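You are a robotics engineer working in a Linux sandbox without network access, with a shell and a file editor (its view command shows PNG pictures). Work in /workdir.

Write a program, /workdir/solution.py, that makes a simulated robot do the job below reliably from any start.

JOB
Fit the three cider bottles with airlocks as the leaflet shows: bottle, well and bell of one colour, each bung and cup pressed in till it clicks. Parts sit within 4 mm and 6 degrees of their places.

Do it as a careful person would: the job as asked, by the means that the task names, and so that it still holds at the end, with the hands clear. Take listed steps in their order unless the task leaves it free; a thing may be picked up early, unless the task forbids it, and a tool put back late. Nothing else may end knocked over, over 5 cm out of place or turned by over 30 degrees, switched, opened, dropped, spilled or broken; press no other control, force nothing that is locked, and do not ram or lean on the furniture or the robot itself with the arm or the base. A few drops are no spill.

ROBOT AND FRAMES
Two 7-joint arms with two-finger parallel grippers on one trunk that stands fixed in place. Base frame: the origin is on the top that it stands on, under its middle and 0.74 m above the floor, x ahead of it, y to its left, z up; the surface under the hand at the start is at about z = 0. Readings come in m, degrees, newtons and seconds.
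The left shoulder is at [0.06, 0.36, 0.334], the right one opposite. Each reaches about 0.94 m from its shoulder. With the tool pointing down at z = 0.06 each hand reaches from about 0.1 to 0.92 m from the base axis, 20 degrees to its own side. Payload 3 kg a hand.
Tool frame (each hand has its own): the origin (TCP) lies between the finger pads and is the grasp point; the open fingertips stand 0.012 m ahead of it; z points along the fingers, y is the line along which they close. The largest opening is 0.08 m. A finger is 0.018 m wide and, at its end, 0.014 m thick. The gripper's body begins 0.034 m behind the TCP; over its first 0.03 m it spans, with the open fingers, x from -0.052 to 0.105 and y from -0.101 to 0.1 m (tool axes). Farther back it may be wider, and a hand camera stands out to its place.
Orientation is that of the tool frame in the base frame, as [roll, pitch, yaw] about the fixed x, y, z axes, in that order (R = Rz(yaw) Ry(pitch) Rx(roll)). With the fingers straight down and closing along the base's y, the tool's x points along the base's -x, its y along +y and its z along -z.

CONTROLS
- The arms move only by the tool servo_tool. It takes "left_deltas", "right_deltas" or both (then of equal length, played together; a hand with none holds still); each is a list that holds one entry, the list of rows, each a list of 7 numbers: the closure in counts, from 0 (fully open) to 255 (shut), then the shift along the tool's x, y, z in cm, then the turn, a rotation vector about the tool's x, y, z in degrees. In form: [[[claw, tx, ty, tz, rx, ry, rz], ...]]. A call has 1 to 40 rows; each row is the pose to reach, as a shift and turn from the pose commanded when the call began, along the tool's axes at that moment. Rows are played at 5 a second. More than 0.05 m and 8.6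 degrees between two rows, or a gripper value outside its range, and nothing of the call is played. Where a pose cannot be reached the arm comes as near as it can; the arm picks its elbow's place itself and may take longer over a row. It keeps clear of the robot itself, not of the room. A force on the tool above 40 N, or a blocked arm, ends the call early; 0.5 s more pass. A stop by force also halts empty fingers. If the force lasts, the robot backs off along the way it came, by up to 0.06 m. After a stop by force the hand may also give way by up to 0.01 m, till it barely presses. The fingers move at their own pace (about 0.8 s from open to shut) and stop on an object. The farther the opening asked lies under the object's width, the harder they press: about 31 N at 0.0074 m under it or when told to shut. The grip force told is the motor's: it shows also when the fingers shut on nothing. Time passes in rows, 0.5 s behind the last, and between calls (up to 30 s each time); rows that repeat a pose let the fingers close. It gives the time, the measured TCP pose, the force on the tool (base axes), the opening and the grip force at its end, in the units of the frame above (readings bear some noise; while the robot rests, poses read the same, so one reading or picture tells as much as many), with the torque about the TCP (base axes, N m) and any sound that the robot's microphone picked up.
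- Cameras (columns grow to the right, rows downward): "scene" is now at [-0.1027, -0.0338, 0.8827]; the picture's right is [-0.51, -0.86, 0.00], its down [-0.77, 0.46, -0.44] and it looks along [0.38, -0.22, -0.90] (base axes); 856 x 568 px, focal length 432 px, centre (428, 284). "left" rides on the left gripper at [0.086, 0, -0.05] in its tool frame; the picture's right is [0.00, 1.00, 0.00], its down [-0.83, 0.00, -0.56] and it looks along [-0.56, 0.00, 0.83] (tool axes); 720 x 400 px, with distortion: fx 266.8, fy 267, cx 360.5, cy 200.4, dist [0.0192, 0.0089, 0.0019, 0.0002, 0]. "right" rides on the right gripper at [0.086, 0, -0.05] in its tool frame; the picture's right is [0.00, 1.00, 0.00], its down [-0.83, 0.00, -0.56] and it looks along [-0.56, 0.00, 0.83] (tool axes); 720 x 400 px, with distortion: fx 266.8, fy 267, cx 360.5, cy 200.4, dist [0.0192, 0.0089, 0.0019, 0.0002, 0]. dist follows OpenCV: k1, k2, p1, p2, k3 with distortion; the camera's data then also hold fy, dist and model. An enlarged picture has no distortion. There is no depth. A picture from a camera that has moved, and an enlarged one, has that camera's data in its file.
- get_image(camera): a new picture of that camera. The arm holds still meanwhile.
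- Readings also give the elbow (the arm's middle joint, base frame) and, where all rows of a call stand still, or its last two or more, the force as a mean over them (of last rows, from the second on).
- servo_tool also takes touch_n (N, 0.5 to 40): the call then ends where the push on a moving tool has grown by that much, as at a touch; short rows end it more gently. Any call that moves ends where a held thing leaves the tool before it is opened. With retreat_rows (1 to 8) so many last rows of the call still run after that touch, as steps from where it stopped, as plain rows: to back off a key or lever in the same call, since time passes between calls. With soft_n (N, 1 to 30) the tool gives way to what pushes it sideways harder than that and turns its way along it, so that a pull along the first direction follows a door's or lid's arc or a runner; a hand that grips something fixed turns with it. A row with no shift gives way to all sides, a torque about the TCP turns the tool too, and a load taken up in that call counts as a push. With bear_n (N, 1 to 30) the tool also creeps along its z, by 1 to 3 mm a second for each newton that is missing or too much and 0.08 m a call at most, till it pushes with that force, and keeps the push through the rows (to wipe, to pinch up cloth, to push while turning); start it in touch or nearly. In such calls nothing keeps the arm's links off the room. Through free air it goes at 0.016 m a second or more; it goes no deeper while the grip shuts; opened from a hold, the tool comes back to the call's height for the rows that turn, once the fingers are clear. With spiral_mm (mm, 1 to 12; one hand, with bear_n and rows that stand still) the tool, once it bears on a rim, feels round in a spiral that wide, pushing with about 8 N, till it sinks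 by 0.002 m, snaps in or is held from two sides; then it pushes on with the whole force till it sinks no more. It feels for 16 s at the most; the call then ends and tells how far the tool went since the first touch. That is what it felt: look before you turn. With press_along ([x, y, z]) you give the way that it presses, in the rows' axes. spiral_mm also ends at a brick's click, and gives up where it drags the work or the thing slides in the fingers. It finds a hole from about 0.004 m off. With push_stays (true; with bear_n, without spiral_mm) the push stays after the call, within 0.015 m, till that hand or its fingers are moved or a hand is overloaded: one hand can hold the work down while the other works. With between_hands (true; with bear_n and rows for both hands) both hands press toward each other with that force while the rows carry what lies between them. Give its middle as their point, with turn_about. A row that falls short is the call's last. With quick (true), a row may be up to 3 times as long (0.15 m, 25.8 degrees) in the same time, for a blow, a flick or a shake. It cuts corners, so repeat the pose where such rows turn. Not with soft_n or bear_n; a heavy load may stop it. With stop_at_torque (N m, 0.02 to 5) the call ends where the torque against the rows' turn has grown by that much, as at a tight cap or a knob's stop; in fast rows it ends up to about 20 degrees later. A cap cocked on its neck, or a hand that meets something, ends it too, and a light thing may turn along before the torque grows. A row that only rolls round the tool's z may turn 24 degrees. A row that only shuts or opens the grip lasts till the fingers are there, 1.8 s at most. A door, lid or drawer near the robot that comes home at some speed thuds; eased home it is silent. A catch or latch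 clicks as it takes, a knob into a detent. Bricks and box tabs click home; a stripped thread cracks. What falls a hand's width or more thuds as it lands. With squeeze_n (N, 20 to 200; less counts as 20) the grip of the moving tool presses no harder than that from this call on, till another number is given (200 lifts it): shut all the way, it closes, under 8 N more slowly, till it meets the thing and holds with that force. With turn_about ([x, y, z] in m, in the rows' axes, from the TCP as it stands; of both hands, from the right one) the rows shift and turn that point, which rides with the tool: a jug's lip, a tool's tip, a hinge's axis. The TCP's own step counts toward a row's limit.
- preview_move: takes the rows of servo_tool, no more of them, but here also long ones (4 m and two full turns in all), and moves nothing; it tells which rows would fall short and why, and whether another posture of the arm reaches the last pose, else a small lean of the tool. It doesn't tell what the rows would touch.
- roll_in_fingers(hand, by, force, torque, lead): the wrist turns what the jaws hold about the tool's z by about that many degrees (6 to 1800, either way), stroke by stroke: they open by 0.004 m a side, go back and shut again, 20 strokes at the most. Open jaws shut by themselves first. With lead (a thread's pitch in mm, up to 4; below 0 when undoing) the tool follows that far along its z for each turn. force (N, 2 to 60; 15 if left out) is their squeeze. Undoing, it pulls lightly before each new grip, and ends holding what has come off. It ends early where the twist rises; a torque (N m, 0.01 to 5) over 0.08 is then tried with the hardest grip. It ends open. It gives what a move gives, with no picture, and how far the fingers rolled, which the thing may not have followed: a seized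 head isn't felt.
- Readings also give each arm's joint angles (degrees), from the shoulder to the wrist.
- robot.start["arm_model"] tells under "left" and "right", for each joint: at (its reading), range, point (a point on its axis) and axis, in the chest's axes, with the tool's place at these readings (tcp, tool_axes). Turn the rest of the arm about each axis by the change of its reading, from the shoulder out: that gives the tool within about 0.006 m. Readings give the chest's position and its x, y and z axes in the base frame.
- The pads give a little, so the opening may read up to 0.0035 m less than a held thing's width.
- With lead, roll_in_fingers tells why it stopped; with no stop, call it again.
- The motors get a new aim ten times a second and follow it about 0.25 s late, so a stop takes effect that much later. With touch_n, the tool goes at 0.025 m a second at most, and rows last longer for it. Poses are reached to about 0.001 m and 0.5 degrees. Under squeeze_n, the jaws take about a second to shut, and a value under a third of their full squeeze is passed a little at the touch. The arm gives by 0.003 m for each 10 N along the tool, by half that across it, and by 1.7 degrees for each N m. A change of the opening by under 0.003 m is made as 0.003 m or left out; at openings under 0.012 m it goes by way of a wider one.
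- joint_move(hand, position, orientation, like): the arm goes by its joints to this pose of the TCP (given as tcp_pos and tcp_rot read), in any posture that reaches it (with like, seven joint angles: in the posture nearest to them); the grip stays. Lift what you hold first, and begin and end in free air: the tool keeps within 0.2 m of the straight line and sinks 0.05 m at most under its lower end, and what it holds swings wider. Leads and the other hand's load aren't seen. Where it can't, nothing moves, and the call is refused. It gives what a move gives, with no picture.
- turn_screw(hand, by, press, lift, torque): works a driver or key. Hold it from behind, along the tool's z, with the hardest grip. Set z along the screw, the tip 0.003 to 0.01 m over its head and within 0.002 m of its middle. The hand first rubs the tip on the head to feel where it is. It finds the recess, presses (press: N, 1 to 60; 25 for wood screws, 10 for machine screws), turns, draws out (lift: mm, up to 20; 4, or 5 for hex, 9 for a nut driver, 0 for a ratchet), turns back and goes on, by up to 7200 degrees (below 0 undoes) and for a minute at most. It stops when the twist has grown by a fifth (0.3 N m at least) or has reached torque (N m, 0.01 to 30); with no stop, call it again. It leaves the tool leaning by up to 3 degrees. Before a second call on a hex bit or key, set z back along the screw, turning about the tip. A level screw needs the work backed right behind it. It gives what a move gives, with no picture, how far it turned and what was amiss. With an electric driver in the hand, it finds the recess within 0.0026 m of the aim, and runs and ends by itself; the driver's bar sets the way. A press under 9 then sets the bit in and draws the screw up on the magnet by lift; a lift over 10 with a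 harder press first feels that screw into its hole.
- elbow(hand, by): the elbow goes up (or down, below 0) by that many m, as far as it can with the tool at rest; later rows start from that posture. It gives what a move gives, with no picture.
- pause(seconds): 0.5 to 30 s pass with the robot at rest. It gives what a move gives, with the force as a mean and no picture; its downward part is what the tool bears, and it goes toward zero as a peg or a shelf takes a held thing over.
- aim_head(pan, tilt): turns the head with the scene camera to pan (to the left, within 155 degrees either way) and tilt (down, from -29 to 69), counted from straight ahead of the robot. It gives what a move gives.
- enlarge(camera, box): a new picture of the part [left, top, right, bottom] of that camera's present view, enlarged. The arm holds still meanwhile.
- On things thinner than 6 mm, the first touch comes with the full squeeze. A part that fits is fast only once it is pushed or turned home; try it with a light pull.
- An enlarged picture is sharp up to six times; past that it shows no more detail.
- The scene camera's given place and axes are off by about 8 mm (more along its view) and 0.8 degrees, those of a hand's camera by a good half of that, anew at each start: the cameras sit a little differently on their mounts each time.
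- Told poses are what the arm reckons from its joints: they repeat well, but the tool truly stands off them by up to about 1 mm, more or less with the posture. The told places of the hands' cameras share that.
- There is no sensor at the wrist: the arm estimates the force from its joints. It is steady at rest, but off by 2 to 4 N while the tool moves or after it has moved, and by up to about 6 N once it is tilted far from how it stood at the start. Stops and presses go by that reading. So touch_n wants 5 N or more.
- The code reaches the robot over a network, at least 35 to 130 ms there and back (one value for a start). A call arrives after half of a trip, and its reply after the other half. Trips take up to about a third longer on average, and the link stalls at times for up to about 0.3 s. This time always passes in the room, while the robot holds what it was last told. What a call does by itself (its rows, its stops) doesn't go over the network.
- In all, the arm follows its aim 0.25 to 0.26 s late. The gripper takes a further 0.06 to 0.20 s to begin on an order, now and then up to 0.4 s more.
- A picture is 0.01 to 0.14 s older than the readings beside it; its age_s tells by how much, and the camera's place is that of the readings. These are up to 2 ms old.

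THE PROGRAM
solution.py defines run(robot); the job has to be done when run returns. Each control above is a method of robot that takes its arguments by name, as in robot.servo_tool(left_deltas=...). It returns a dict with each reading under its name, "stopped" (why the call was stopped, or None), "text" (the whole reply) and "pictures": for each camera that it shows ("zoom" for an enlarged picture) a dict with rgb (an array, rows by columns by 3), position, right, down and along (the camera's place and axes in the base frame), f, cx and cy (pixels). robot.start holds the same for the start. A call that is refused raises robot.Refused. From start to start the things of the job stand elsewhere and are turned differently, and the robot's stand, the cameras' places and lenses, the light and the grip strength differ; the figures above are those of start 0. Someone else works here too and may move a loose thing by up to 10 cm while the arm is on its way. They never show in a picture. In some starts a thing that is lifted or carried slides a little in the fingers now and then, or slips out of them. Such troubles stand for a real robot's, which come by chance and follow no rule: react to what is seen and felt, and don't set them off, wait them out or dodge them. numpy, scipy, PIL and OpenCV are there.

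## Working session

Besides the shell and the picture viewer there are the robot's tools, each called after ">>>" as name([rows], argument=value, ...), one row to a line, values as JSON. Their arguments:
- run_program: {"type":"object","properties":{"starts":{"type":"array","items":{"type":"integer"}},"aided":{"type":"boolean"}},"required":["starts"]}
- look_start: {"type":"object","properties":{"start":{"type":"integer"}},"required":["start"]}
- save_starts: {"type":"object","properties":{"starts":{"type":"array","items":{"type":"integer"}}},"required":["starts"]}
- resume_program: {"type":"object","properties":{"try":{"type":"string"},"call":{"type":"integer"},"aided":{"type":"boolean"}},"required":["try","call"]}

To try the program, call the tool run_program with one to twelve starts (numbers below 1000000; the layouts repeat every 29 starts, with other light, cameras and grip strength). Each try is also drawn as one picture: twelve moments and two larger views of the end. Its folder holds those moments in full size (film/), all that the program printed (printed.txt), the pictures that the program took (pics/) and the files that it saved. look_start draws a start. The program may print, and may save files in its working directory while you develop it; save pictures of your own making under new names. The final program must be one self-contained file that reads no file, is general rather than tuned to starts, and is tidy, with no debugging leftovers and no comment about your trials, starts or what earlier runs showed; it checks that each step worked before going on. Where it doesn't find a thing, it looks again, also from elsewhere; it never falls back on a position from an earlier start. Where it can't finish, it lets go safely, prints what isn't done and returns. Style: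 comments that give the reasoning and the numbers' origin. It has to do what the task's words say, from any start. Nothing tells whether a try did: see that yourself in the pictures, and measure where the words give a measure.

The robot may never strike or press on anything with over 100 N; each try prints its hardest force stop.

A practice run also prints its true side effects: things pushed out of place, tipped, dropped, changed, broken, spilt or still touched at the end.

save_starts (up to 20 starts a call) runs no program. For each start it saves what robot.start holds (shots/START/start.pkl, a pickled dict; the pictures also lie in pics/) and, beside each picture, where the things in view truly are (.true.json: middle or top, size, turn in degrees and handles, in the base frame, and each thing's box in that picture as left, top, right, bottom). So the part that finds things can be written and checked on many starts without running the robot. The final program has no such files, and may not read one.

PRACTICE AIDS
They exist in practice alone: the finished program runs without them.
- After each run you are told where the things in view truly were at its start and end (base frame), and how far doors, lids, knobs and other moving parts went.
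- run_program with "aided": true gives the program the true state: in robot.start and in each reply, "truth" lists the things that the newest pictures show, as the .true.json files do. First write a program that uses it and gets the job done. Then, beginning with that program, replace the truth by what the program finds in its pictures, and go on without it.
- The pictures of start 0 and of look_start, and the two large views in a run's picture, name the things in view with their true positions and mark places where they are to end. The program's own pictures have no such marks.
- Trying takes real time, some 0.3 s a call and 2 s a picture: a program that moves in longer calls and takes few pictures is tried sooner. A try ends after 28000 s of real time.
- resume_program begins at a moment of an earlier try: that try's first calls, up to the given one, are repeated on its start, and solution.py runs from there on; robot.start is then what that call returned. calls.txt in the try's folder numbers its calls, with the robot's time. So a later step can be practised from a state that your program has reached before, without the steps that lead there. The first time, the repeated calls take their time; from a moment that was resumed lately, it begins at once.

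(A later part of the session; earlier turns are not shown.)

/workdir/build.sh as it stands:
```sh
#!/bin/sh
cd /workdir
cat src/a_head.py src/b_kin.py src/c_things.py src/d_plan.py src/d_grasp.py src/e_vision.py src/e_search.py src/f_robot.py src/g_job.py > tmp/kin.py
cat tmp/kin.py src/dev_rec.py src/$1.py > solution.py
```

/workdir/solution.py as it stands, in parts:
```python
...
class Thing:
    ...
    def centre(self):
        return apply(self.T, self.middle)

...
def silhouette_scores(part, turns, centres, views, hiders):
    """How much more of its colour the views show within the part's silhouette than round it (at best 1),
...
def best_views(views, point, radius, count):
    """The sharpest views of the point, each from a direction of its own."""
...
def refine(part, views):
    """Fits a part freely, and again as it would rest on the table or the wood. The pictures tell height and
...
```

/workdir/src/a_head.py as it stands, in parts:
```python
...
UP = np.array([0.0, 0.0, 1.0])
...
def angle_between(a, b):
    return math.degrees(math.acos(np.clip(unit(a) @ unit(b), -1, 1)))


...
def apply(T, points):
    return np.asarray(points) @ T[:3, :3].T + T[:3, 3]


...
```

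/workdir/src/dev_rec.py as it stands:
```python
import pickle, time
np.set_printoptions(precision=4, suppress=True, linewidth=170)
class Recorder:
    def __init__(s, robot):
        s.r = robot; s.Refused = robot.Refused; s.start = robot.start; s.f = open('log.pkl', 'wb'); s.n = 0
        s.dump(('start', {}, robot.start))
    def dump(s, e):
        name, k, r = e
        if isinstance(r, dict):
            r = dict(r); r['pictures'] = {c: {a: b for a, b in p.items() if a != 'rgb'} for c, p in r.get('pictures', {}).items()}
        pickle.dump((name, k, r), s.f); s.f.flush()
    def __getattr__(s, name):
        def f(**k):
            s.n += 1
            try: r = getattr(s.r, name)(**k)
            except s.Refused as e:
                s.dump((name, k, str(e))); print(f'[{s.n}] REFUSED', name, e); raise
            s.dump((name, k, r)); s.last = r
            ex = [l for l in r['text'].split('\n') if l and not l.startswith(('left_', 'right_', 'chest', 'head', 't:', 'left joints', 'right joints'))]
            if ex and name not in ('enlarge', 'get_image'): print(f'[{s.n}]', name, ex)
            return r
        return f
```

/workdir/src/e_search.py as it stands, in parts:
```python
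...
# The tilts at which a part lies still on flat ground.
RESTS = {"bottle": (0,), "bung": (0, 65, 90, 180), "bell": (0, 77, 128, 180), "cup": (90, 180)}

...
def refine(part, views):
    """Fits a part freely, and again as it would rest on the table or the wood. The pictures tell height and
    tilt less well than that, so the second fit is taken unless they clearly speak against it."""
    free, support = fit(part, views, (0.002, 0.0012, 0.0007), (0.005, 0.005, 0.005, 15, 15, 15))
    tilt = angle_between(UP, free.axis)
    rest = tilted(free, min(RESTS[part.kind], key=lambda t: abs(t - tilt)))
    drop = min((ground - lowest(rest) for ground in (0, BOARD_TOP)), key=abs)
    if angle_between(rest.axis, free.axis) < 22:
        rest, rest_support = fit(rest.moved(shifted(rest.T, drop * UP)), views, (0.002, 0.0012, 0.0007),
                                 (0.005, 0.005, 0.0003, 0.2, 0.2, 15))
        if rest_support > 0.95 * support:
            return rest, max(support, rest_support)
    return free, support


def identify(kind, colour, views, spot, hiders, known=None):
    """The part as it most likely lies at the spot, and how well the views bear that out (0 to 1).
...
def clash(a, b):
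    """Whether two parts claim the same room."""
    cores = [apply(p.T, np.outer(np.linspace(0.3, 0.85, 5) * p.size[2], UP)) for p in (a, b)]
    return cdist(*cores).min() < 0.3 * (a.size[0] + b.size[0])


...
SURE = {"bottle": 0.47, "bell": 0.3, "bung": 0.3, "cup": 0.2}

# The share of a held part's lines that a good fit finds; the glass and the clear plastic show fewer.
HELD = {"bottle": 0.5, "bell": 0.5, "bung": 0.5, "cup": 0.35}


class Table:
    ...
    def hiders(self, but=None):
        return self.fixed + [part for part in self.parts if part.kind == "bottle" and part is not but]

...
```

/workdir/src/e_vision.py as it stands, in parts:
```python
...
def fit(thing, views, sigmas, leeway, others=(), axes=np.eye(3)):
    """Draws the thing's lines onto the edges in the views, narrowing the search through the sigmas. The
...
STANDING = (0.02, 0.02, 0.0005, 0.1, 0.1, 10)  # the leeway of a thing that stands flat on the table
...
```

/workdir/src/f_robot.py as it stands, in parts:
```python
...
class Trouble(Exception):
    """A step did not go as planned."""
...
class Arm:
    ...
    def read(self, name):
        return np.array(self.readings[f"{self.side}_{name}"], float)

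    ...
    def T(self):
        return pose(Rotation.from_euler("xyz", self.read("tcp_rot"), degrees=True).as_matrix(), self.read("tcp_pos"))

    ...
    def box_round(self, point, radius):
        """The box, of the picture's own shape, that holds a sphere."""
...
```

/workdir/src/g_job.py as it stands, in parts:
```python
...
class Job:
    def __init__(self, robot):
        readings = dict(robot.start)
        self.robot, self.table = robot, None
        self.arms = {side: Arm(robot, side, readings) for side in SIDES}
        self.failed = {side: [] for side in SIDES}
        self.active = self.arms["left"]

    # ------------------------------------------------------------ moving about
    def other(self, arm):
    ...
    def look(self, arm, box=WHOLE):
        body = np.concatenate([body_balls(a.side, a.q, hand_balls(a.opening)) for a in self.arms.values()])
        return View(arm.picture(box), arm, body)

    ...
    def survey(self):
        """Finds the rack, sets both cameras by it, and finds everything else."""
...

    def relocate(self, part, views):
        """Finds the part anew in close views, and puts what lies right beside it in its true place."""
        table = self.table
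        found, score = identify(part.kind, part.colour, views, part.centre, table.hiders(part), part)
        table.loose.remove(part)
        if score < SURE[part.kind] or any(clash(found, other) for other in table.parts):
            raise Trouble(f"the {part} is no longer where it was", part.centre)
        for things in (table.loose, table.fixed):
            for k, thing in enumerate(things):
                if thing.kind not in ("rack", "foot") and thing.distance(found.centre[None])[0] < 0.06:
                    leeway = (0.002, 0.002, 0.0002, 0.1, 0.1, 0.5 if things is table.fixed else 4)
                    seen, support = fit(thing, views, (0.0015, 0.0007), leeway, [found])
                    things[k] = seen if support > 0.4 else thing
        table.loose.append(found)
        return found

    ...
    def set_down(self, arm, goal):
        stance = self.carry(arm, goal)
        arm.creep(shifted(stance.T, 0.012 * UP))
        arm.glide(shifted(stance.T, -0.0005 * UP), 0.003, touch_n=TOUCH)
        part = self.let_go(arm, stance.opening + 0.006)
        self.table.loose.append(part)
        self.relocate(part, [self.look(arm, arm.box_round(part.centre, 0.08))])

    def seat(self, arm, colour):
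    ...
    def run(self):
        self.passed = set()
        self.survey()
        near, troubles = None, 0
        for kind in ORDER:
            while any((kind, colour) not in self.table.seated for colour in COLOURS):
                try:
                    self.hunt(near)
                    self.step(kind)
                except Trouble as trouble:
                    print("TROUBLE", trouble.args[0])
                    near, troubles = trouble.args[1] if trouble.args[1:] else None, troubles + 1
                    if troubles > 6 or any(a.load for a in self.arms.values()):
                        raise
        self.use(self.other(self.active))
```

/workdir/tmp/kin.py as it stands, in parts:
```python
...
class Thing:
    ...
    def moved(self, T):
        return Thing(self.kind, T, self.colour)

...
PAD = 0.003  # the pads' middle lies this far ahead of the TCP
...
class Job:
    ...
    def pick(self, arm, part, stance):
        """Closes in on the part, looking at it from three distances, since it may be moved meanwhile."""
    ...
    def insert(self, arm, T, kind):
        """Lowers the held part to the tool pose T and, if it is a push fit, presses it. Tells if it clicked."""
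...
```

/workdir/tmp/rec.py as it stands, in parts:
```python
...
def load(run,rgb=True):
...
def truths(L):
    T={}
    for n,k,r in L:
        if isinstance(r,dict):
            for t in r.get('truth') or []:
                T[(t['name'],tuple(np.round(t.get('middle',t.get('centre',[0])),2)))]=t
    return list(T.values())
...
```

View /workdir/start0/pics/000_scene.png

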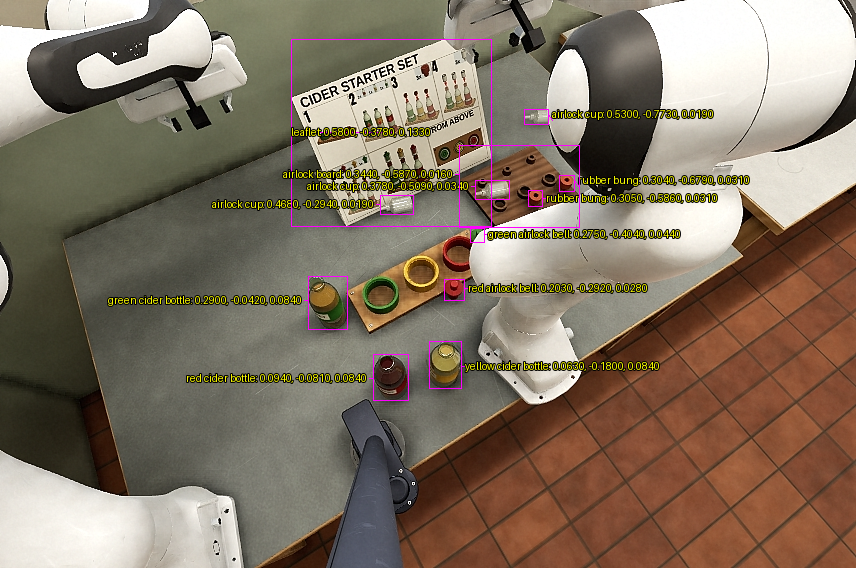

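```bash
cd /workdir && cat > src/dev_main.py <<'EOF'


def _truth(rec, part):
    word = {"bottle": "bottle", "bung": "bung", "cup": "cup", "bell": "bell"}[part.kind]
    ts = [t for t in (getattr(rec, 'seen', None) or []) if word in t['name'] and (not part.colour or part.colour in t['name'])]
    if not ts:
        return ''
    t = min(ts, key=lambda t: np.linalg.norm(np.array(t.get('middle', t.get('centre'))) - part.centre))
    c = np.array(t.get('middle', t.get('centre')))
    return f"err {np.round((part.centre - c) * 1000, 1)} tilt {angle_between(part.axis, UP):.1f}/{t.get('tilt')}"


def _wrap(name, after=None):
    f = getattr(Job, name)
    def g(self, *a, **k):
        t0 = time.process_time()
        r = f(self, *a, **k)
        if after:
            print(f'[{self.robot.n}] t={self.arms["left"].readings["t"]:.0f}', name, after(self, r, *a), flush=True)
        return r
    setattr(Job, name, g)


def _slant(T): return round(math.degrees(math.atan2(T[0, 2], -T[2, 2])))
def _height(T): return round(1000 * apply(np.linalg.inv(T), PAD * UP)[2], 1)
_wrap('survey', lambda s, r: [(str(p), np.round(p.centre, 3).tolist(), round(angle_between(p.axis, UP))) for p in s.table.loose])
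_wrap('relocate', lambda s, r, *a: f'{r} {_truth(s.robot, r)}')
_wrap('held', lambda s, r, arm, *a: f'slant {_slant(arm.load.T)} h {_height(arm.load.T)} w {arm.opening:.4f} {_truth(s.robot, arm.load.moved(arm.T @ arm.load.T))}')
_transfer = Job.transfer
def _tr(self, move, colour=None):
    print(f'[{self.robot.n}] MOVE {move.part} at {np.round(move.part.centre, 3)} tilt {angle_between(move.part.axis, UP):.0f} -> {colour or np.round(move.place.T[:3, 3], 3)} {move.side} cost {move.cost:.1f} slant {_slant(move.pick.hold.T)} h {_height(move.pick.hold.T)} cpu {time.process_time():.0f}', flush=True)
    return _transfer(self, move, colour)
Job.transfer = _tr


def run(robot):
    Job(Recorder(robot)).run()
EOF
python - <<'EOF'
import re
s=open('/workdir/src/dev_rec.py').read()
s=s.replace("s.dump((name, k, r)); s.last = r","s.dump((name, k, r)); s.last = r\n            if r.get('truth'): s.seen = r['truth']")
s=s.replace("s.n = 0\n","s.n = 0; s.seen = None\n")
open('/workdir/src/dev_rec.py','w').write(s)
EOF
./build.sh dev_main && python -c "import solution" && python - <<'EOF'
import sys; sys.path.insert(0,'/workdir/tmp')
import rec
L=rec.load('/workdir/runs/018_start117',rgb=False)
print(rec.truths(L)[:4])
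EOF
```

```text
[{'name': 'green cider bottle', 'centre': [0.253, 0.358, 0.084], 'size': [0.058, 0.058, 0.168], 'yaw': -2.0, 'tilt': 0, 'foot_top_z': [0.0, 0.168]}, {'name': 'green airlock bell', 'centre': [0.403, -0.113, 0.028], 'size': [0.041, 0.041, 0.056], 'yaw': 174.0, 'tilt': 0, 'foot_top_z': [0.0, 0.056]}, {'name': 'yellow cider bottle', 'centre': [0.401, 0.441, 0.084], 'size': [0.058, 0.058, 0.168], 'yaw': -63.0, 'tilt': 0, 'foot_top_z': [0.0, 0.168]}, {'name': 'yellow airlock bell', 'centre': [0.265, -0.06, 0.044], 'size': [0.041, 0.041, 0.056], 'yaw': 130.0, 'tilt': 0, 'foot_top_z': [0.016, 0.072]}]
```

>>> run_program(starts=[146], aided=true)

```text
start 146: the program crashed; ended at 293 s after 221 calls; force stops 0; side effects: none; picture: runs/019_start146/film.png
truly, at the start (base frame, m): green cider bottle middle [0.253, 0.358, 0.084], turned -2.0 degrees; green airlock bell middle [0.403, -0.113, 0.028], turned 174.0 degrees; yellow cider bottle middle [0.401, 0.441, 0.084], turned -63.0 degrees; yellow airlock bell middle [0.265, -0.06, 0.044], turned 130.0 degrees; red cider bottle middle [0.138, 0.183, 0.084], turned 158.0 degrees; red airlock bell middle [0.177, -0.172, 0.028], turned 123.0 degrees; rubber bung middle [0.38, -0.429, 0.016], turned 34.0 degrees; airlock cup middle [0.407, 0.157, 0.019], turned -153.0 degrees; rubber bung middle [0.34, 0.01, 0.016], turned -51.0 degrees; airlock cup middle [0.145, -0.087, 0.019], turned 111.0 degrees; rubber bung middle [0.174, -0.336, 0.016], turned -19.0 degrees; airlock cup middle [0.163, -0.267, 0.019], turned -106.0 degrees; leaflet middle [0.602, 0.102, 0.133], turned -101.0 degrees
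truly, at the end (base frame, m): green cider bottle middle [0.253, 0.358, 0.084], turned -2.0 degrees; green airlock bell middle [0.403, -0.113, 0.028], turned 174.0 degrees; yellow cider bottle middle [0.401, 0.441, 0.084], turned -63.0 degrees; yellow airlock bell middle [0.265, -0.06, 0.044], turned 130.0 degrees; red cider bottle middle [0.138, 0.183, 0.084], turned 158.0 degrees; red airlock bell middle [0.177, -0.172, 0.028], turned 123.0 degrees; rubber bung middle [0.38, -0.429, 0.016], turned 34.0 degrees; airlock cup middle [0.407, 0.157, 0.019], turned -153.0 degrees; rubber bung middle [0.34, 0.01, 0.016], turned -51.0 degrees; airlock cup middle [0.256, 0.546, 0.019], turned -31.0 degrees; rubber bung middle [0.174, -0.336, 0.016], turned -19.0 degrees; airlock cup middle [0.163, -0.267, 0.019], turned -106.0 degrees; airlock board middle [0.32, -0.265, 0.016], turned -90.0 degrees; leaflet middle [0.602, 0.102, 0.133], turned -101.0 degrees
 tilt 0.0/0
TROUBLE the yellow bell lies otherwise than planned for
[168] MOVE cup at [ 0.145 -0.087  0.019] tilt 90 -> [0.258 0.563 0.027] left cost 5.6 slant -75 h 53.3 cpu 78
[172] t=241 relocate cup err [ 0.7 -1.  -0.2] tilt 90.0/90
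[173] preview_move ['every row is in reach']
[175] t=242 relocate cup err [ 0.6 -0.8 -0.2] tilt 90.0/90
[175] t=242 relocate cup err [ 0.6 -0.9 -0.1] tilt 90.0/90
[176] preview_move ['every row is in reach']
[178] t=246 relocate cup err [ 0.5 -0.6 -0.2] tilt 90.0/90
[178] t=246 relocate cup err [ 0.5 -0.7 -0.1] tilt 90.0/90
[181] t=250 held slant -75 h 53.2 w 0.0359 err [ 0.3 -0.9 -1.2] tilt 90.2/90
[196] preview_move ['every row is in reach']
[201] t=273 relocate cup err [ 0.3 -0.1 -0.3] tilt 90.0/90
[201] MOVE yellow bell at [ 0.266 -0.061  0.043] tilt 0 -> [0.401 0.28  0.055] left cost 0.5 slant 15 h 51.5 cpu 81
[214] t=287 relocate yellow bell err [0.5 0.9 2.9] tilt 4.4/0
[215] preview_move ['every row is in reach']
[217] t=289 relocate yellow bell err [ 0.4 -0.8 -0.9] tilt 0.0/0
[217] t=289 relocate yellow bell err [ 0.5 -0.7 -0.8] tilt 0.0/0
[218] preview_move ['every row is in reach']
TROUBLE the yellow bell is no longer where it was
Traceback (most recent call last):
  File "solution.py", line 1819, in run
    Job(Recorder(robot)).run()
    ~~~~~~~~~~~~~~~~~~~~~~~~^^
  File "solution.py", line 1753, in run
    self.step(kind)
    ~~~~~~~~~^^^^^^
  File "solution.py", line 1721, in step
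    if kind == "bottle" and self.clear_rack():
                            ~~~~~~~~~~~~~~~^^
  File "solution.py", line 1713, in clear_rack
    self.transfer(move)
    ~~~~~~~~~~~~~^^^^^^
  File "solution.py", line 1814, in _tr
    return _transfer(self, move, colour)
  File "solution.py", line 1662, in transfer
    self.pick(arm, move.part, move.pick)
    ~~~~~~~~~^^^^^^^^^^^^^^^^^^^^^^^^^^^
  File "solution.py", line 1557, in pick
    before, part = part, self.relocate(part, views[-1:])
                         ~~~~~~~~~~~~~^^^^^^^^^^^^^^^^^^
  File "solution.py", line 1799, in g
    r = f(self, *a, **k)
  File "solution.py", line 1522, in relocate
    raise Trouble(f"the {part} is no longer where it was", part.centre)
<run_path>.Trouble: ('the yellow bell is no longer where it was', array([ 0.2655, -0.0607,  0.0432]))
```

```bash
cd /workdir && cat runs/019_start146/printed.txt | cut -c1-260 | head -70; ls runs/019_start146 runs/019_start146/pics | head -30; cat tmp/mont.py
```

```text
[64] t=59 survey [('green bottle', [0.253, 0.358, 0.084], 0), ('yellow bottle', [0.401, 0.44, 0.084], 0), ('red bottle', [0.139, 0.183, 0.083], 0), ('green bell', [0.402, -0.114, 0.028], 0), ('yellow bell', [0.265, -0.06, 0.043], 0), ('red bell', [0.176, -0.17
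[64] MOVE yellow bell at [ 0.265 -0.06   0.043] tilt 0 -> [0.251 0.55  0.057] left cost 1.2 slant 30 h 54.0 cpu 31
[82] t=112 relocate yellow bell err [ 1.4 -0.2  0.6] tilt 3.0/0
[83] preview_move ['every row is in reach']
[85] t=113 relocate yellow bell err [ 0.6 -0.4 -0.9] tilt 0.0/0
[85] t=113 relocate yellow bell err [ 0.8 -0.3 -0.9] tilt 0.1/0
[86] preview_move ['every row is in reach']
TROUBLE the yellow bell is no longer where it was
[94] MOVE cup at [ 0.145 -0.088  0.019] tilt 90 -> [0.268 0.58  0.022] left cost 3.3 slant 75 h 73.0 cpu 38
TROUBLE no way is found for the left arm
[95] MOVE cup at [ 0.145 -0.088  0.019] tilt 90 -> [0.394 0.291 0.022] left cost 3.0 slant 105 h 52.0 cpu 57
[103] t=157 relocate cup err [ 0.1 -0.5 -0.2] tilt 90.0/90
[104] preview_move ['every row is in reach']
[106] t=159 relocate cup err [ 0.  -0.2 -0.2] tilt 90.0/90
[106] t=159 relocate cup err [ 0.1 -0.4 -0.1] tilt 89.9/90
[107] preview_move ['every row is in reach']
TROUBLE the cup is no longer where it was
[118] MOVE yellow bell at [ 0.265 -0.06   0.043] tilt 0 -> [0.251 0.55  0.057] left cost 0.9 slant 30 h 54.0 cpu 63
[123] t=183 relocate yellow bell err [ 1.  -0.9  1.6] tilt 3.7/0
[124] preview_move ['every row is in reach']
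[126] t=185 relocate yellow bell err [ 0.6 -0.5 -0.9] tilt 0.0/0
[126] t=185 relocate yellow bell err [ 0.7 -0.5 -0.8] tilt 0.0/0
[127] preview_move ['every row is in reach']
TROUBLE the yellow bell is no longer where it was
[136] MOVE cup at [ 0.145 -0.087  0.019] tilt 90 -> [0.282 0.55  0.027] left cost 4.9 slant 105 h 71.7 cpu 69
[146] t=210 relocate cup err [ 0.2 -0.5 -0.3] tilt 90.0/90
[147] preview_move ['every row is in reach']
[149] t=212 relocate cup err [-0.1 -0.7 -0.2] tilt 90.0/90
[149] t=212 relocate cup err [-0.  -0.6 -0.2] tilt 90.0/90
[150] preview_move ['every row is in reach']
TROUBLE the cup is no longer where it was
[163] MOVE yellow bell at [ 0.265 -0.065  0.042] tilt 26 -> [0.251 0.55  0.057] left cost 0.9 slant 30 h 54.0 cpu 73
[167] t=232 relocate yellow bell err [ 0.9 -0.7 -0.9] tilt 0.0/0
TROUBLE the yellow bell lies otherwise than planned for
[168] MOVE cup at [ 0.145 -0.087  0.019] tilt 90 -> [0.258 0.563 0.027] left cost 5.6 slant -75 h 53.3 cpu 78
[172] t=241 relocate cup err [ 0.7 -1.  -0.2] tilt 90.0/90
[173] preview_move ['every row is in reach']
[175] t=242 relocate cup err [ 0.6 -0.8 -0.2] tilt 90.0/90
[175] t=242 relocate cup err [ 0.6 -0.9 -0.1] tilt 90.0/90
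[176] preview_move ['every row is in reach']
[178] t=246 relocate cup err [ 0.5 -0.6 -0.2] tilt 90.0/90
[178] t=246 relocate cup err [ 0.5 -0.7 -0.1] tilt 90.0/90
[181] t=250 held slant -75 h 53.2 w 0.0359 err [ 0.3 -0.9 -1.2] tilt 90.2/90
[196] preview_move ['every row is in reach']
[201] t=273 relocate cup err [ 0.3 -0.1 -0.3] tilt 90.0/90
[201] MOVE yellow bell at [ 0.266 -0.061  0.043] tilt 0 -> [0.401 0.28  0.055] left cost 0.5 slant 15 h 51.5 cpu 81
[214] t=287 relocate yellow bell err [0.5 0.9 2.9] tilt 4.4/0
[215] preview_move ['every row is in reach']
[217] t=289 relocate yellow bell err [ 0.4 -0.8 -0.9] tilt 0.0/0
[217] t=289 relocate yellow bell err [ 0.5 -0.7 -0.8] tilt 0.0/0
[218] preview_move ['every row is in reach']
TROUBLE the yellow bell is no longer where it was
Traceback (most recent call last):
  File "solution.py", line 1819, in run
    Job(Recorder(robot)).run()
    ~~~~~~~~~~~~~~~~~~~~~~~~^^
  File "solution.py", line 1753, in run
    self.step(kind)
    ~~~~~~~~~^^^^^^
  File "solution.py", line 1721, in step
    if kind == "bottle" and self.clear_rack():
                            ~~~~~~~~~~~~~~~^^
  File "solution.py", line 1713, in clear_rack
    self.transfer(move)
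    ~~~~~~~~~~~~~^^^^^^
  File "solution.py", line 1814, in _tr
runs/019_start146:
calls.txt
film
film.png
log.pkl
pics
printed.txt
solution.py

runs/019_start146/pics:
000_left.json
000_left.png
000_right.json
000_right.png
000_scene.json
000_scene.png
011_zoom.json
011_zoom.png
017_zoom.json
017_zoom.png
018_zoom.json
018_zoom.png
019_zoom.json
019_zoom.png
024_zoom.json
024_zoom.png
025_zoom.json
025_zoom.png
026_zoom.json
026_zoom.png
import cv2,numpy as np,sys,os
def mont(ims,cols=2,w=720,h=400,out='/workdir/tmp/m.jpg',labels=None):
    if os.path.exists(out): os.remove(out)
    T=[]
    for k,im in enumerate(ims):
        s=min(w/im.shape[1],h/im.shape[0]); r=cv2.resize(im,(int(im.shape[1]*s),int(im.shape[0]*s)),interpolation=cv2.INTER_AREA if s<1 else cv2.INTER_CUBIC)
        t=np.zeros((h,w,3),np.uint8); t[:r.shape[0],:r.shape[1]]=r[:h,:w]
        if labels: cv2.putText(t,str(labels[k]),(4,16),0,0.5,(0,0,0),3); cv2.putText(t,str(labels[k]),(4,16),0,0.5,(0,255,255),1)
        T.append(t)
    while len(T)%cols: T.append(np.zeros((h,w,3),np.uint8))
    cv2.imwrite(out,np.vstack([np.hstack(T[i:i+cols]) for i in range(0,len(T),cols)]),[1,90])
if __name__=='__main__':
    cols,w,h=map(int,sys.argv[1:4]); f=sys.argv[4:]
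    mont([cv2.imread(x) for x in f],cols,w,h,labels=[os.path.basename(x)[:-4] for x in f])
```

View /workdir/runs/019_start146/film.png

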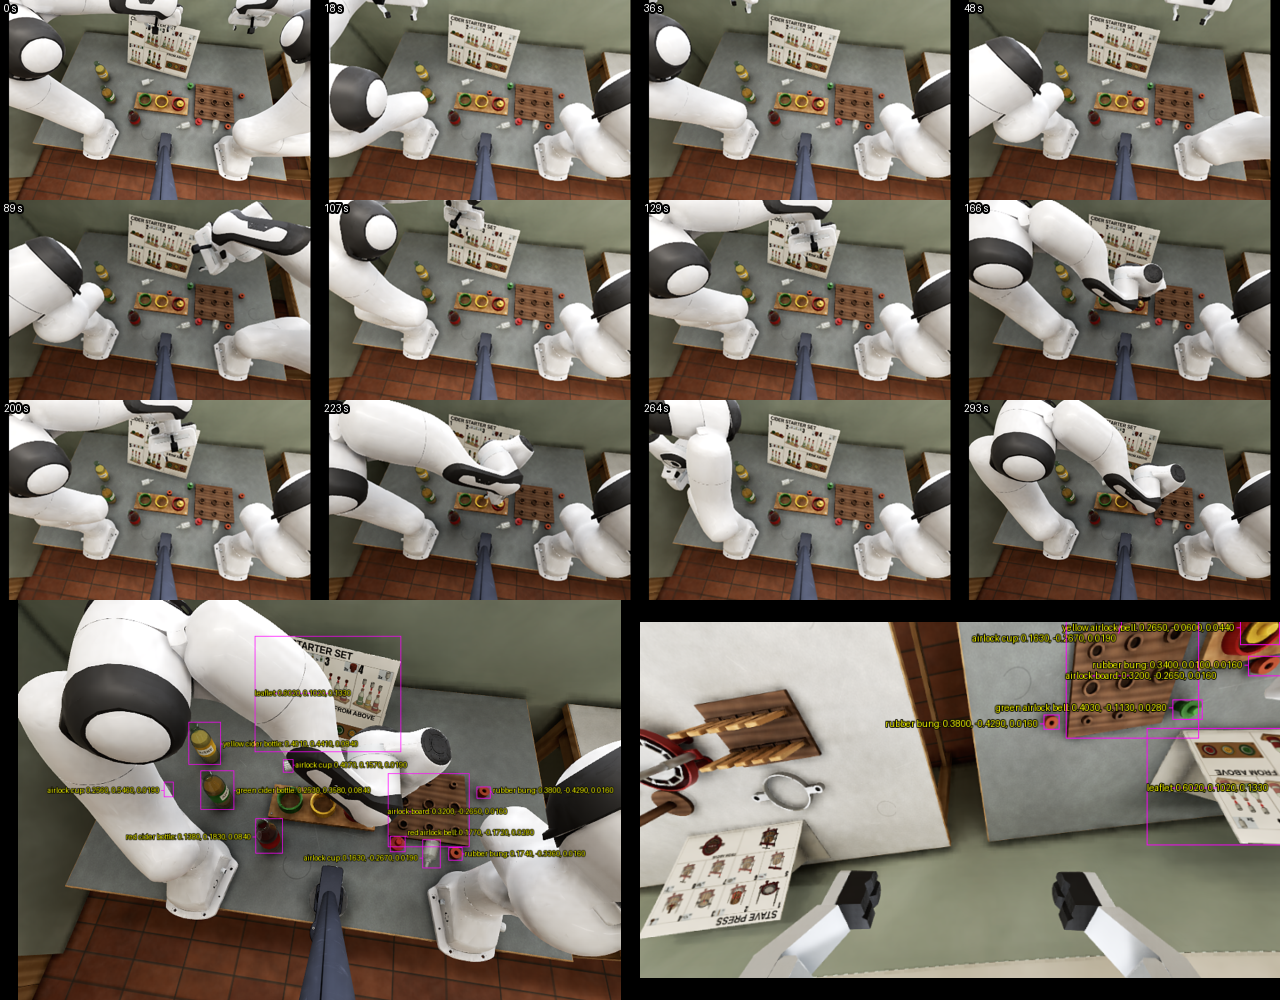

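```bash
cd /workdir && ls runs/019_start146/pics | grep png | tr '\n' ' '; cd runs/019_start146/pics; python /workdir/tmp/mont.py 3 480 267 $(ls *_zoom.png | sed -n '17,34p')
```

```text
000_left.png 000_right.png 000_scene.png 011_zoom.png 017_zoom.png 018_zoom.png 019_zoom.png 024_zoom.png 025_zoom.png 026_zoom.png 032_zoom.png 038_zoom.png 052_zoom.png 053_zoom.png 054_zoom.png 060_zoom.png 061_zoom.png 062_zoom.png 066_zoom.png 074_zoom.png 096_zoom.png 100_zoom.png 103_zoom.png 109_zoom.png 110_zoom.png 122_zoom.png 125_zoom.png 128_zoom.png 137_zoom.png 138_zoom.png 144_zoom.png 147_zoom.png 150_zoom.png 157_zoom.png 158_zoom.png 169_zoom.png 173_zoom.png 176_zoom.png 187_zoom.png 188_zoom.png 192_zoom.png 198_zoom.png 201_zoom.png 204_zoom.png 207_zoom.png 229_zoom.png 243_zoom.png 246_zoom.png 249_zoom.png 
```

View /workdir/tmp/m.jpg

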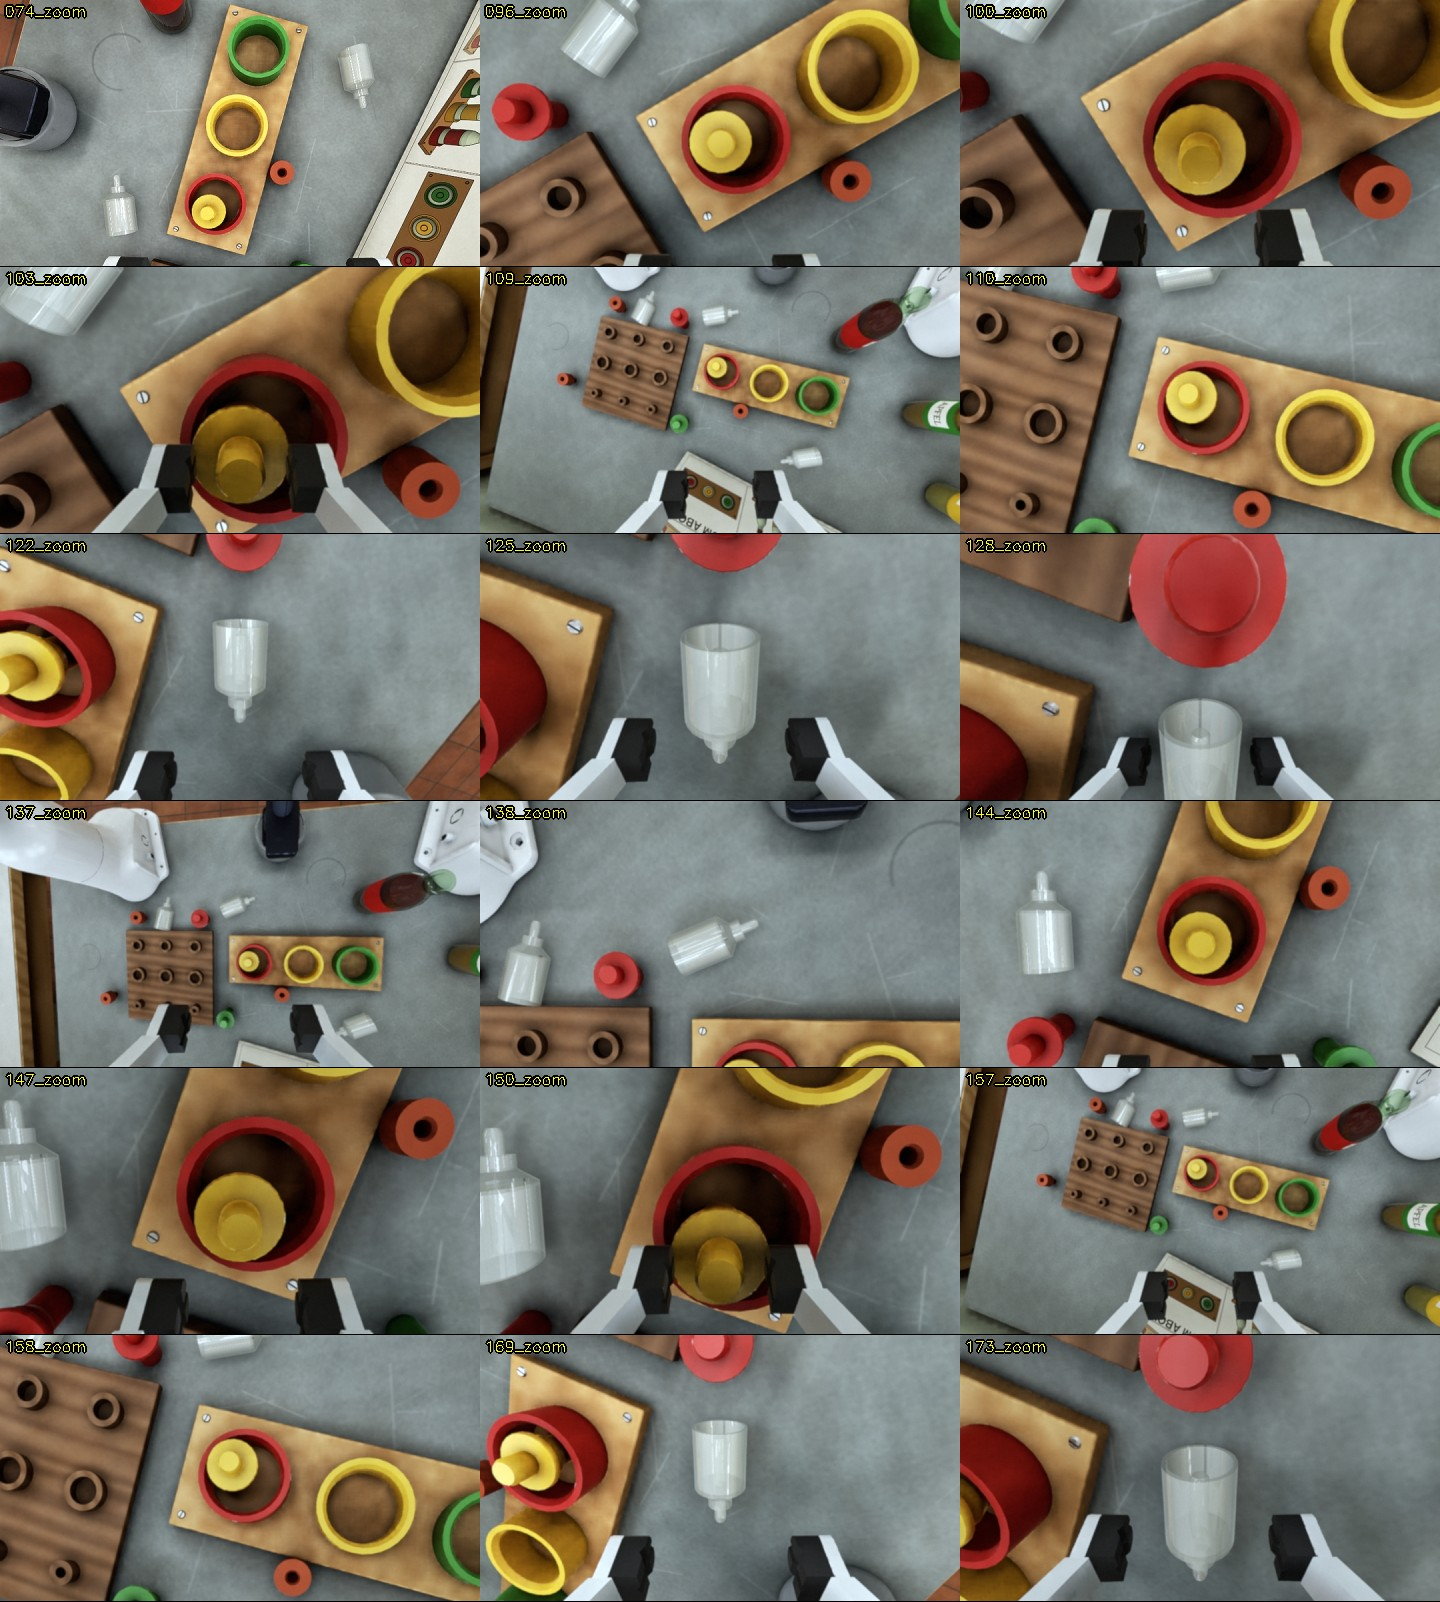

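```bash
cd /workdir && cat > tmp/replay.py <<'EOF'
"""replay a run's log against a module (default: the run's own solution.py)"""
import sys, importlib.util, os
sys.path.insert(0, '/workdir/tmp')
import rec, numpy as np
class End(BaseException): pass
class Rep:
    class Refused(Exception): pass
    def __init__(s, L, stop=None): s.L = L; s.n = 0; s.start = L[0][2]; s.stop = stop or len(L); s.seen = None
    def __getattr__(s, name):
        def f(**k):
            s.n += 1
            if s.n >= min(s.stop, len(s.L)): raise End(f'end at {s.n}')
            nm, kk, r = s.L[s.n]
            if nm != name: raise End(f'diverged at {s.n}: {name} vs {nm}')
            if isinstance(r, str): raise s.Refused(r)
            if r.get('truth'): s.seen = r['truth']
            return r
        return f
def module(path):
    sp = importlib.util.spec_from_file_location('sol', path); m = importlib.util.module_from_spec(sp); sp.loader.exec_module(m); return m
def full(run): return run if '/' in run else [os.path.join('/workdir/runs', d) for d in sorted(os.listdir('/workdir/runs')) if d.startswith(run)][0]
EOF
cat > tmp/t22.py <<'EOF'
import sys; sys.path.insert(0,'/workdir/tmp')
import replay, rec, numpy as np
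run=replay.full(sys.argv[1]); K=replay.module(run+'/solution.py'); L=rec.load(run)
R=replay.Rep(L,int(sys.argv[2])); ident=K.identify
def spy(kind,colour,views,spot,hiders,known=None):
    r=ident(kind,colour,views,spot,hiders,known)
    if known is not None:
        p,s=K.refine(known,views); m=K.silhouette_scores(p,p.T[None,:3,:3],p.centre[None,None],views,hiders)[0,0]
        print('   identify',R.n,len(K.best_views(views,spot,0.03,4)),len(views),round(r[1],2),'refine',round(s,2),round(m,2),np.round((p.centre-known.centre)*1000,1))
    return r
K.identify=spy
try: K.Job(R).run()
except replay.End as e: print(e)
EOF
python tmp/t22.py 019 155 2>&1 | cut -c1-200 | grep -v survey
```

```text
[64] MOVE yellow bell at [ 0.265 -0.06   0.043] tilt 0 -> [0.251 0.55  0.057] left cost 1.2 slant 30 h 54.0 cpu 37
   identify 82 1 1 0.67 refine 0.79 0.73 [1.1 0.1 2.8]
[82] t=112 relocate yellow bell err [ 1.4 -0.2  0.5] tilt 3.0/0
   identify 85 1 1 0.38 refine 0.66 0.3 [-0.8 -0.1 -1.4]
[85] t=113 relocate yellow bell err [ 0.6 -0.4 -0.9] tilt 0.0/0
   identify 85 2 2 0.52 refine 0.72 0.52 [0.2 0.1 0.1]
[85] t=113 relocate yellow bell err [ 0.8 -0.3 -0.9] tilt 0.1/0
   identify 88 1 1 0.17 refine 0.69 0.06 [-0.2  0.1 -0.1]
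TROUBLE the yellow bell is no longer where it was
[94] MOVE cup at [ 0.145 -0.087  0.019] tilt 90 -> [0.268 0.58  0.022] left cost 3.3 slant 75 h 73.0 cpu 46
TROUBLE no way is found for the left arm
[95] MOVE cup at [ 0.145 -0.087  0.019] tilt 90 -> [0.394 0.291 0.022] left cost 3.0 slant 105 h 52.0 cpu 65
   identify 103 1 1 0.58 refine 0.61 0.91 [0.2 0.  0.2]
[103] t=157 relocate cup err [ 0.1 -0.5 -0.2] tilt 90.0/90
   identify 106 1 1 0.59 refine 0.62 0.85 [-0.1  0.3  0. ]
[106] t=159 relocate cup err [ 0.  -0.2 -0.2] tilt 90.0/90
   identify 106 2 2 0.59 refine 0.63 0.88 [ 0.  -0.2  0.1]
[106] t=159 relocate cup err [ 0.1 -0.4 -0.2] tilt 89.9/90
   identify 109 0 1 0.0 refine 0.67 0.62 [-0.  -0.  -0.1]
TROUBLE the cup is no longer where it was
[118] MOVE yellow bell at [ 0.265 -0.06   0.043] tilt 0 -> [0.251 0.55  0.057] left cost 0.9 slant 30 h 54.0 cpu 73
   identify 123 1 1 0.62 refine 0.75 0.67 [ 0.9 -0.7  3.8]
[123] t=183 relocate yellow bell err [ 1.  -0.9  1.6] tilt 3.7/0
   identify 126 1 1 0.45 refine 0.66 0.43 [-0.5  0.4 -2.5]
[126] t=185 relocate yellow bell err [ 0.5 -0.4 -0.9] tilt 0.0/0
   identify 126 2 2 0.53 refine 0.7 0.57 [ 0.2 -0.1  0.1]
[126] t=185 relocate yellow bell err [ 0.7 -0.6 -0.8] tilt 0.0/0
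   identify 129 1 1 0.2 refine 0.66 0.09 [ 0.1  0.4 -0.1]
TROUBLE the yellow bell is no longer where it was
[136] MOVE cup at [ 0.145 -0.087  0.019] tilt 90 -> [0.282 0.55  0.027] left cost 4.9 slant 105 h 71.7 cpu 80
   identify 146 1 1 0.61 refine 0.64 0.9 [ 0.1 -0.1  0. ]
[146] t=210 relocate cup err [ 0.2 -0.5 -0.3] tilt 90.0/90
   identify 149 1 1 0.59 refine 0.63 0.86 [-0.3 -0.3  0. ]
[149] t=212 relocate cup err [-0.1 -0.7 -0.2] tilt 90.0/90
   identify 149 2 2 0.6 refine 0.64 0.89 [0.1 0.1 0. ]
[149] t=212 relocate cup err [-0.  -0.6 -0.2] tilt 90.0/90
   identify 152 0 1 0.0 refine 0.63 0.49 [ 0.5 -0.3  0. ]
TROUBLE the cup is no longer where it was
end at 155
```

```bash
cd /workdir && python - <<'EOF'
s=open('src/g_job.py').read()
old=s[s.index('    def relocate(self, part, views):'):s.index('        for things in (table.loose, table.fixed):')]
new='''    def relocate(self, part, views, afresh=False):
        """Finds the part anew in close views, and puts what lies right beside it in its true place. Unless
        it is to be made out afresh, it is enough that its lines are still where they were."""
        table = self.table
        table.loose.remove(part)
        found, support = refine(part, views)
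        if afresh or support < TRACKED[part.kind]:
            found, score = identify(part.kind, part.colour, views, part.centre, table.hiders(), found)
            if score < SURE[part.kind] or any(clash(found, other) for other in table.parts):
                raise Trouble(f"the {part} is no longer where it was", part.centre)
'''
s=s.replace(old,new)
s=s.replace('''                before, part = part, self.relocate(part, views[-1:])
''','''                before, part = part, self.relocate(part, views[-1:], afresh=len(views) == 1)
''')
s=s.replace('''        self.relocate(part, [self.look(arm, arm.box_round(part.centre, 0.08))])
''','''        self.relocate(part, [self.look(arm, arm.box_round(part.centre, 0.08))], afresh=True)
''')
s=s.replace('''        self.active = self.arms["left"]
''','''        self.active = self.arms["left"]
        self.passed = set()
''').replace('''        self.passed = set()
        self.survey()''','''        self.survey()''')
open('src/g_job.py','w').write(s)
s=open('src/e_search.py').read()
s=s.replace('''    free, support = fit(part, views, (0.002, 0.0012, 0.0007), (0.005, 0.005, 0.005, 15, 15, 15))
''','''    if part.kind == "bottle":
        return fit(part, views, (0.002, 0.001, 0.0007), STANDING)
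    free, support = fit(part, views, (0.002, 0.0012, 0.0007), (0.005, 0.005, 0.005, 15, 15, 15))
''')
s=s.replace('''RESTS = {"bottle": (0,), "bung"''','''RESTS = {"bung"''')
s=s.replace('''

# The share of a held part's lines''','''
# The share of its lines that a close view bears out while a part is still in its place.
TRACKED = {"bottle": 0.45, "bell": 0.45, "bung": 0.45, "cup": 0.4}
# The share of a held part's lines''')
open('src/e_search.py','w').write(s)
s=open('src/dev_main.py').read()
s=s.replace("""_wrap('relocate', lambda s, r, *a: f'{r} {_truth(s.robot, r)}')""","""_wrap('relocate', lambda s, r, p, v, *a: f'{r} {_truth(s.robot, r)} sup {fit(r, v, (0.0007,), (1e-5,) * 6)[1]:.2f}')""")
s=s.replace("""lambda s, r, arm, *a: f'slant""","""lambda s, r, arm, v: f'sup {fit(arm.load.moved(arm.T @ arm.load.T), [v], (0.0005,), (1e-5,) * 6)[1]:.2f} slant""")
open('src/dev_main.py','w').write(s)
s=open('src/dev_rec.py').read()
s=s.replace("if ex and name not in ('enlarge', 'get_image'):","if ex and name not in ('enlarge', 'get_image') and ex != ['every row is in reach']:")
open('src/dev_rec.py','w').write(s)
EOF
./build.sh dev_main && python -c "import solution"
```

```text
(no output)
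```

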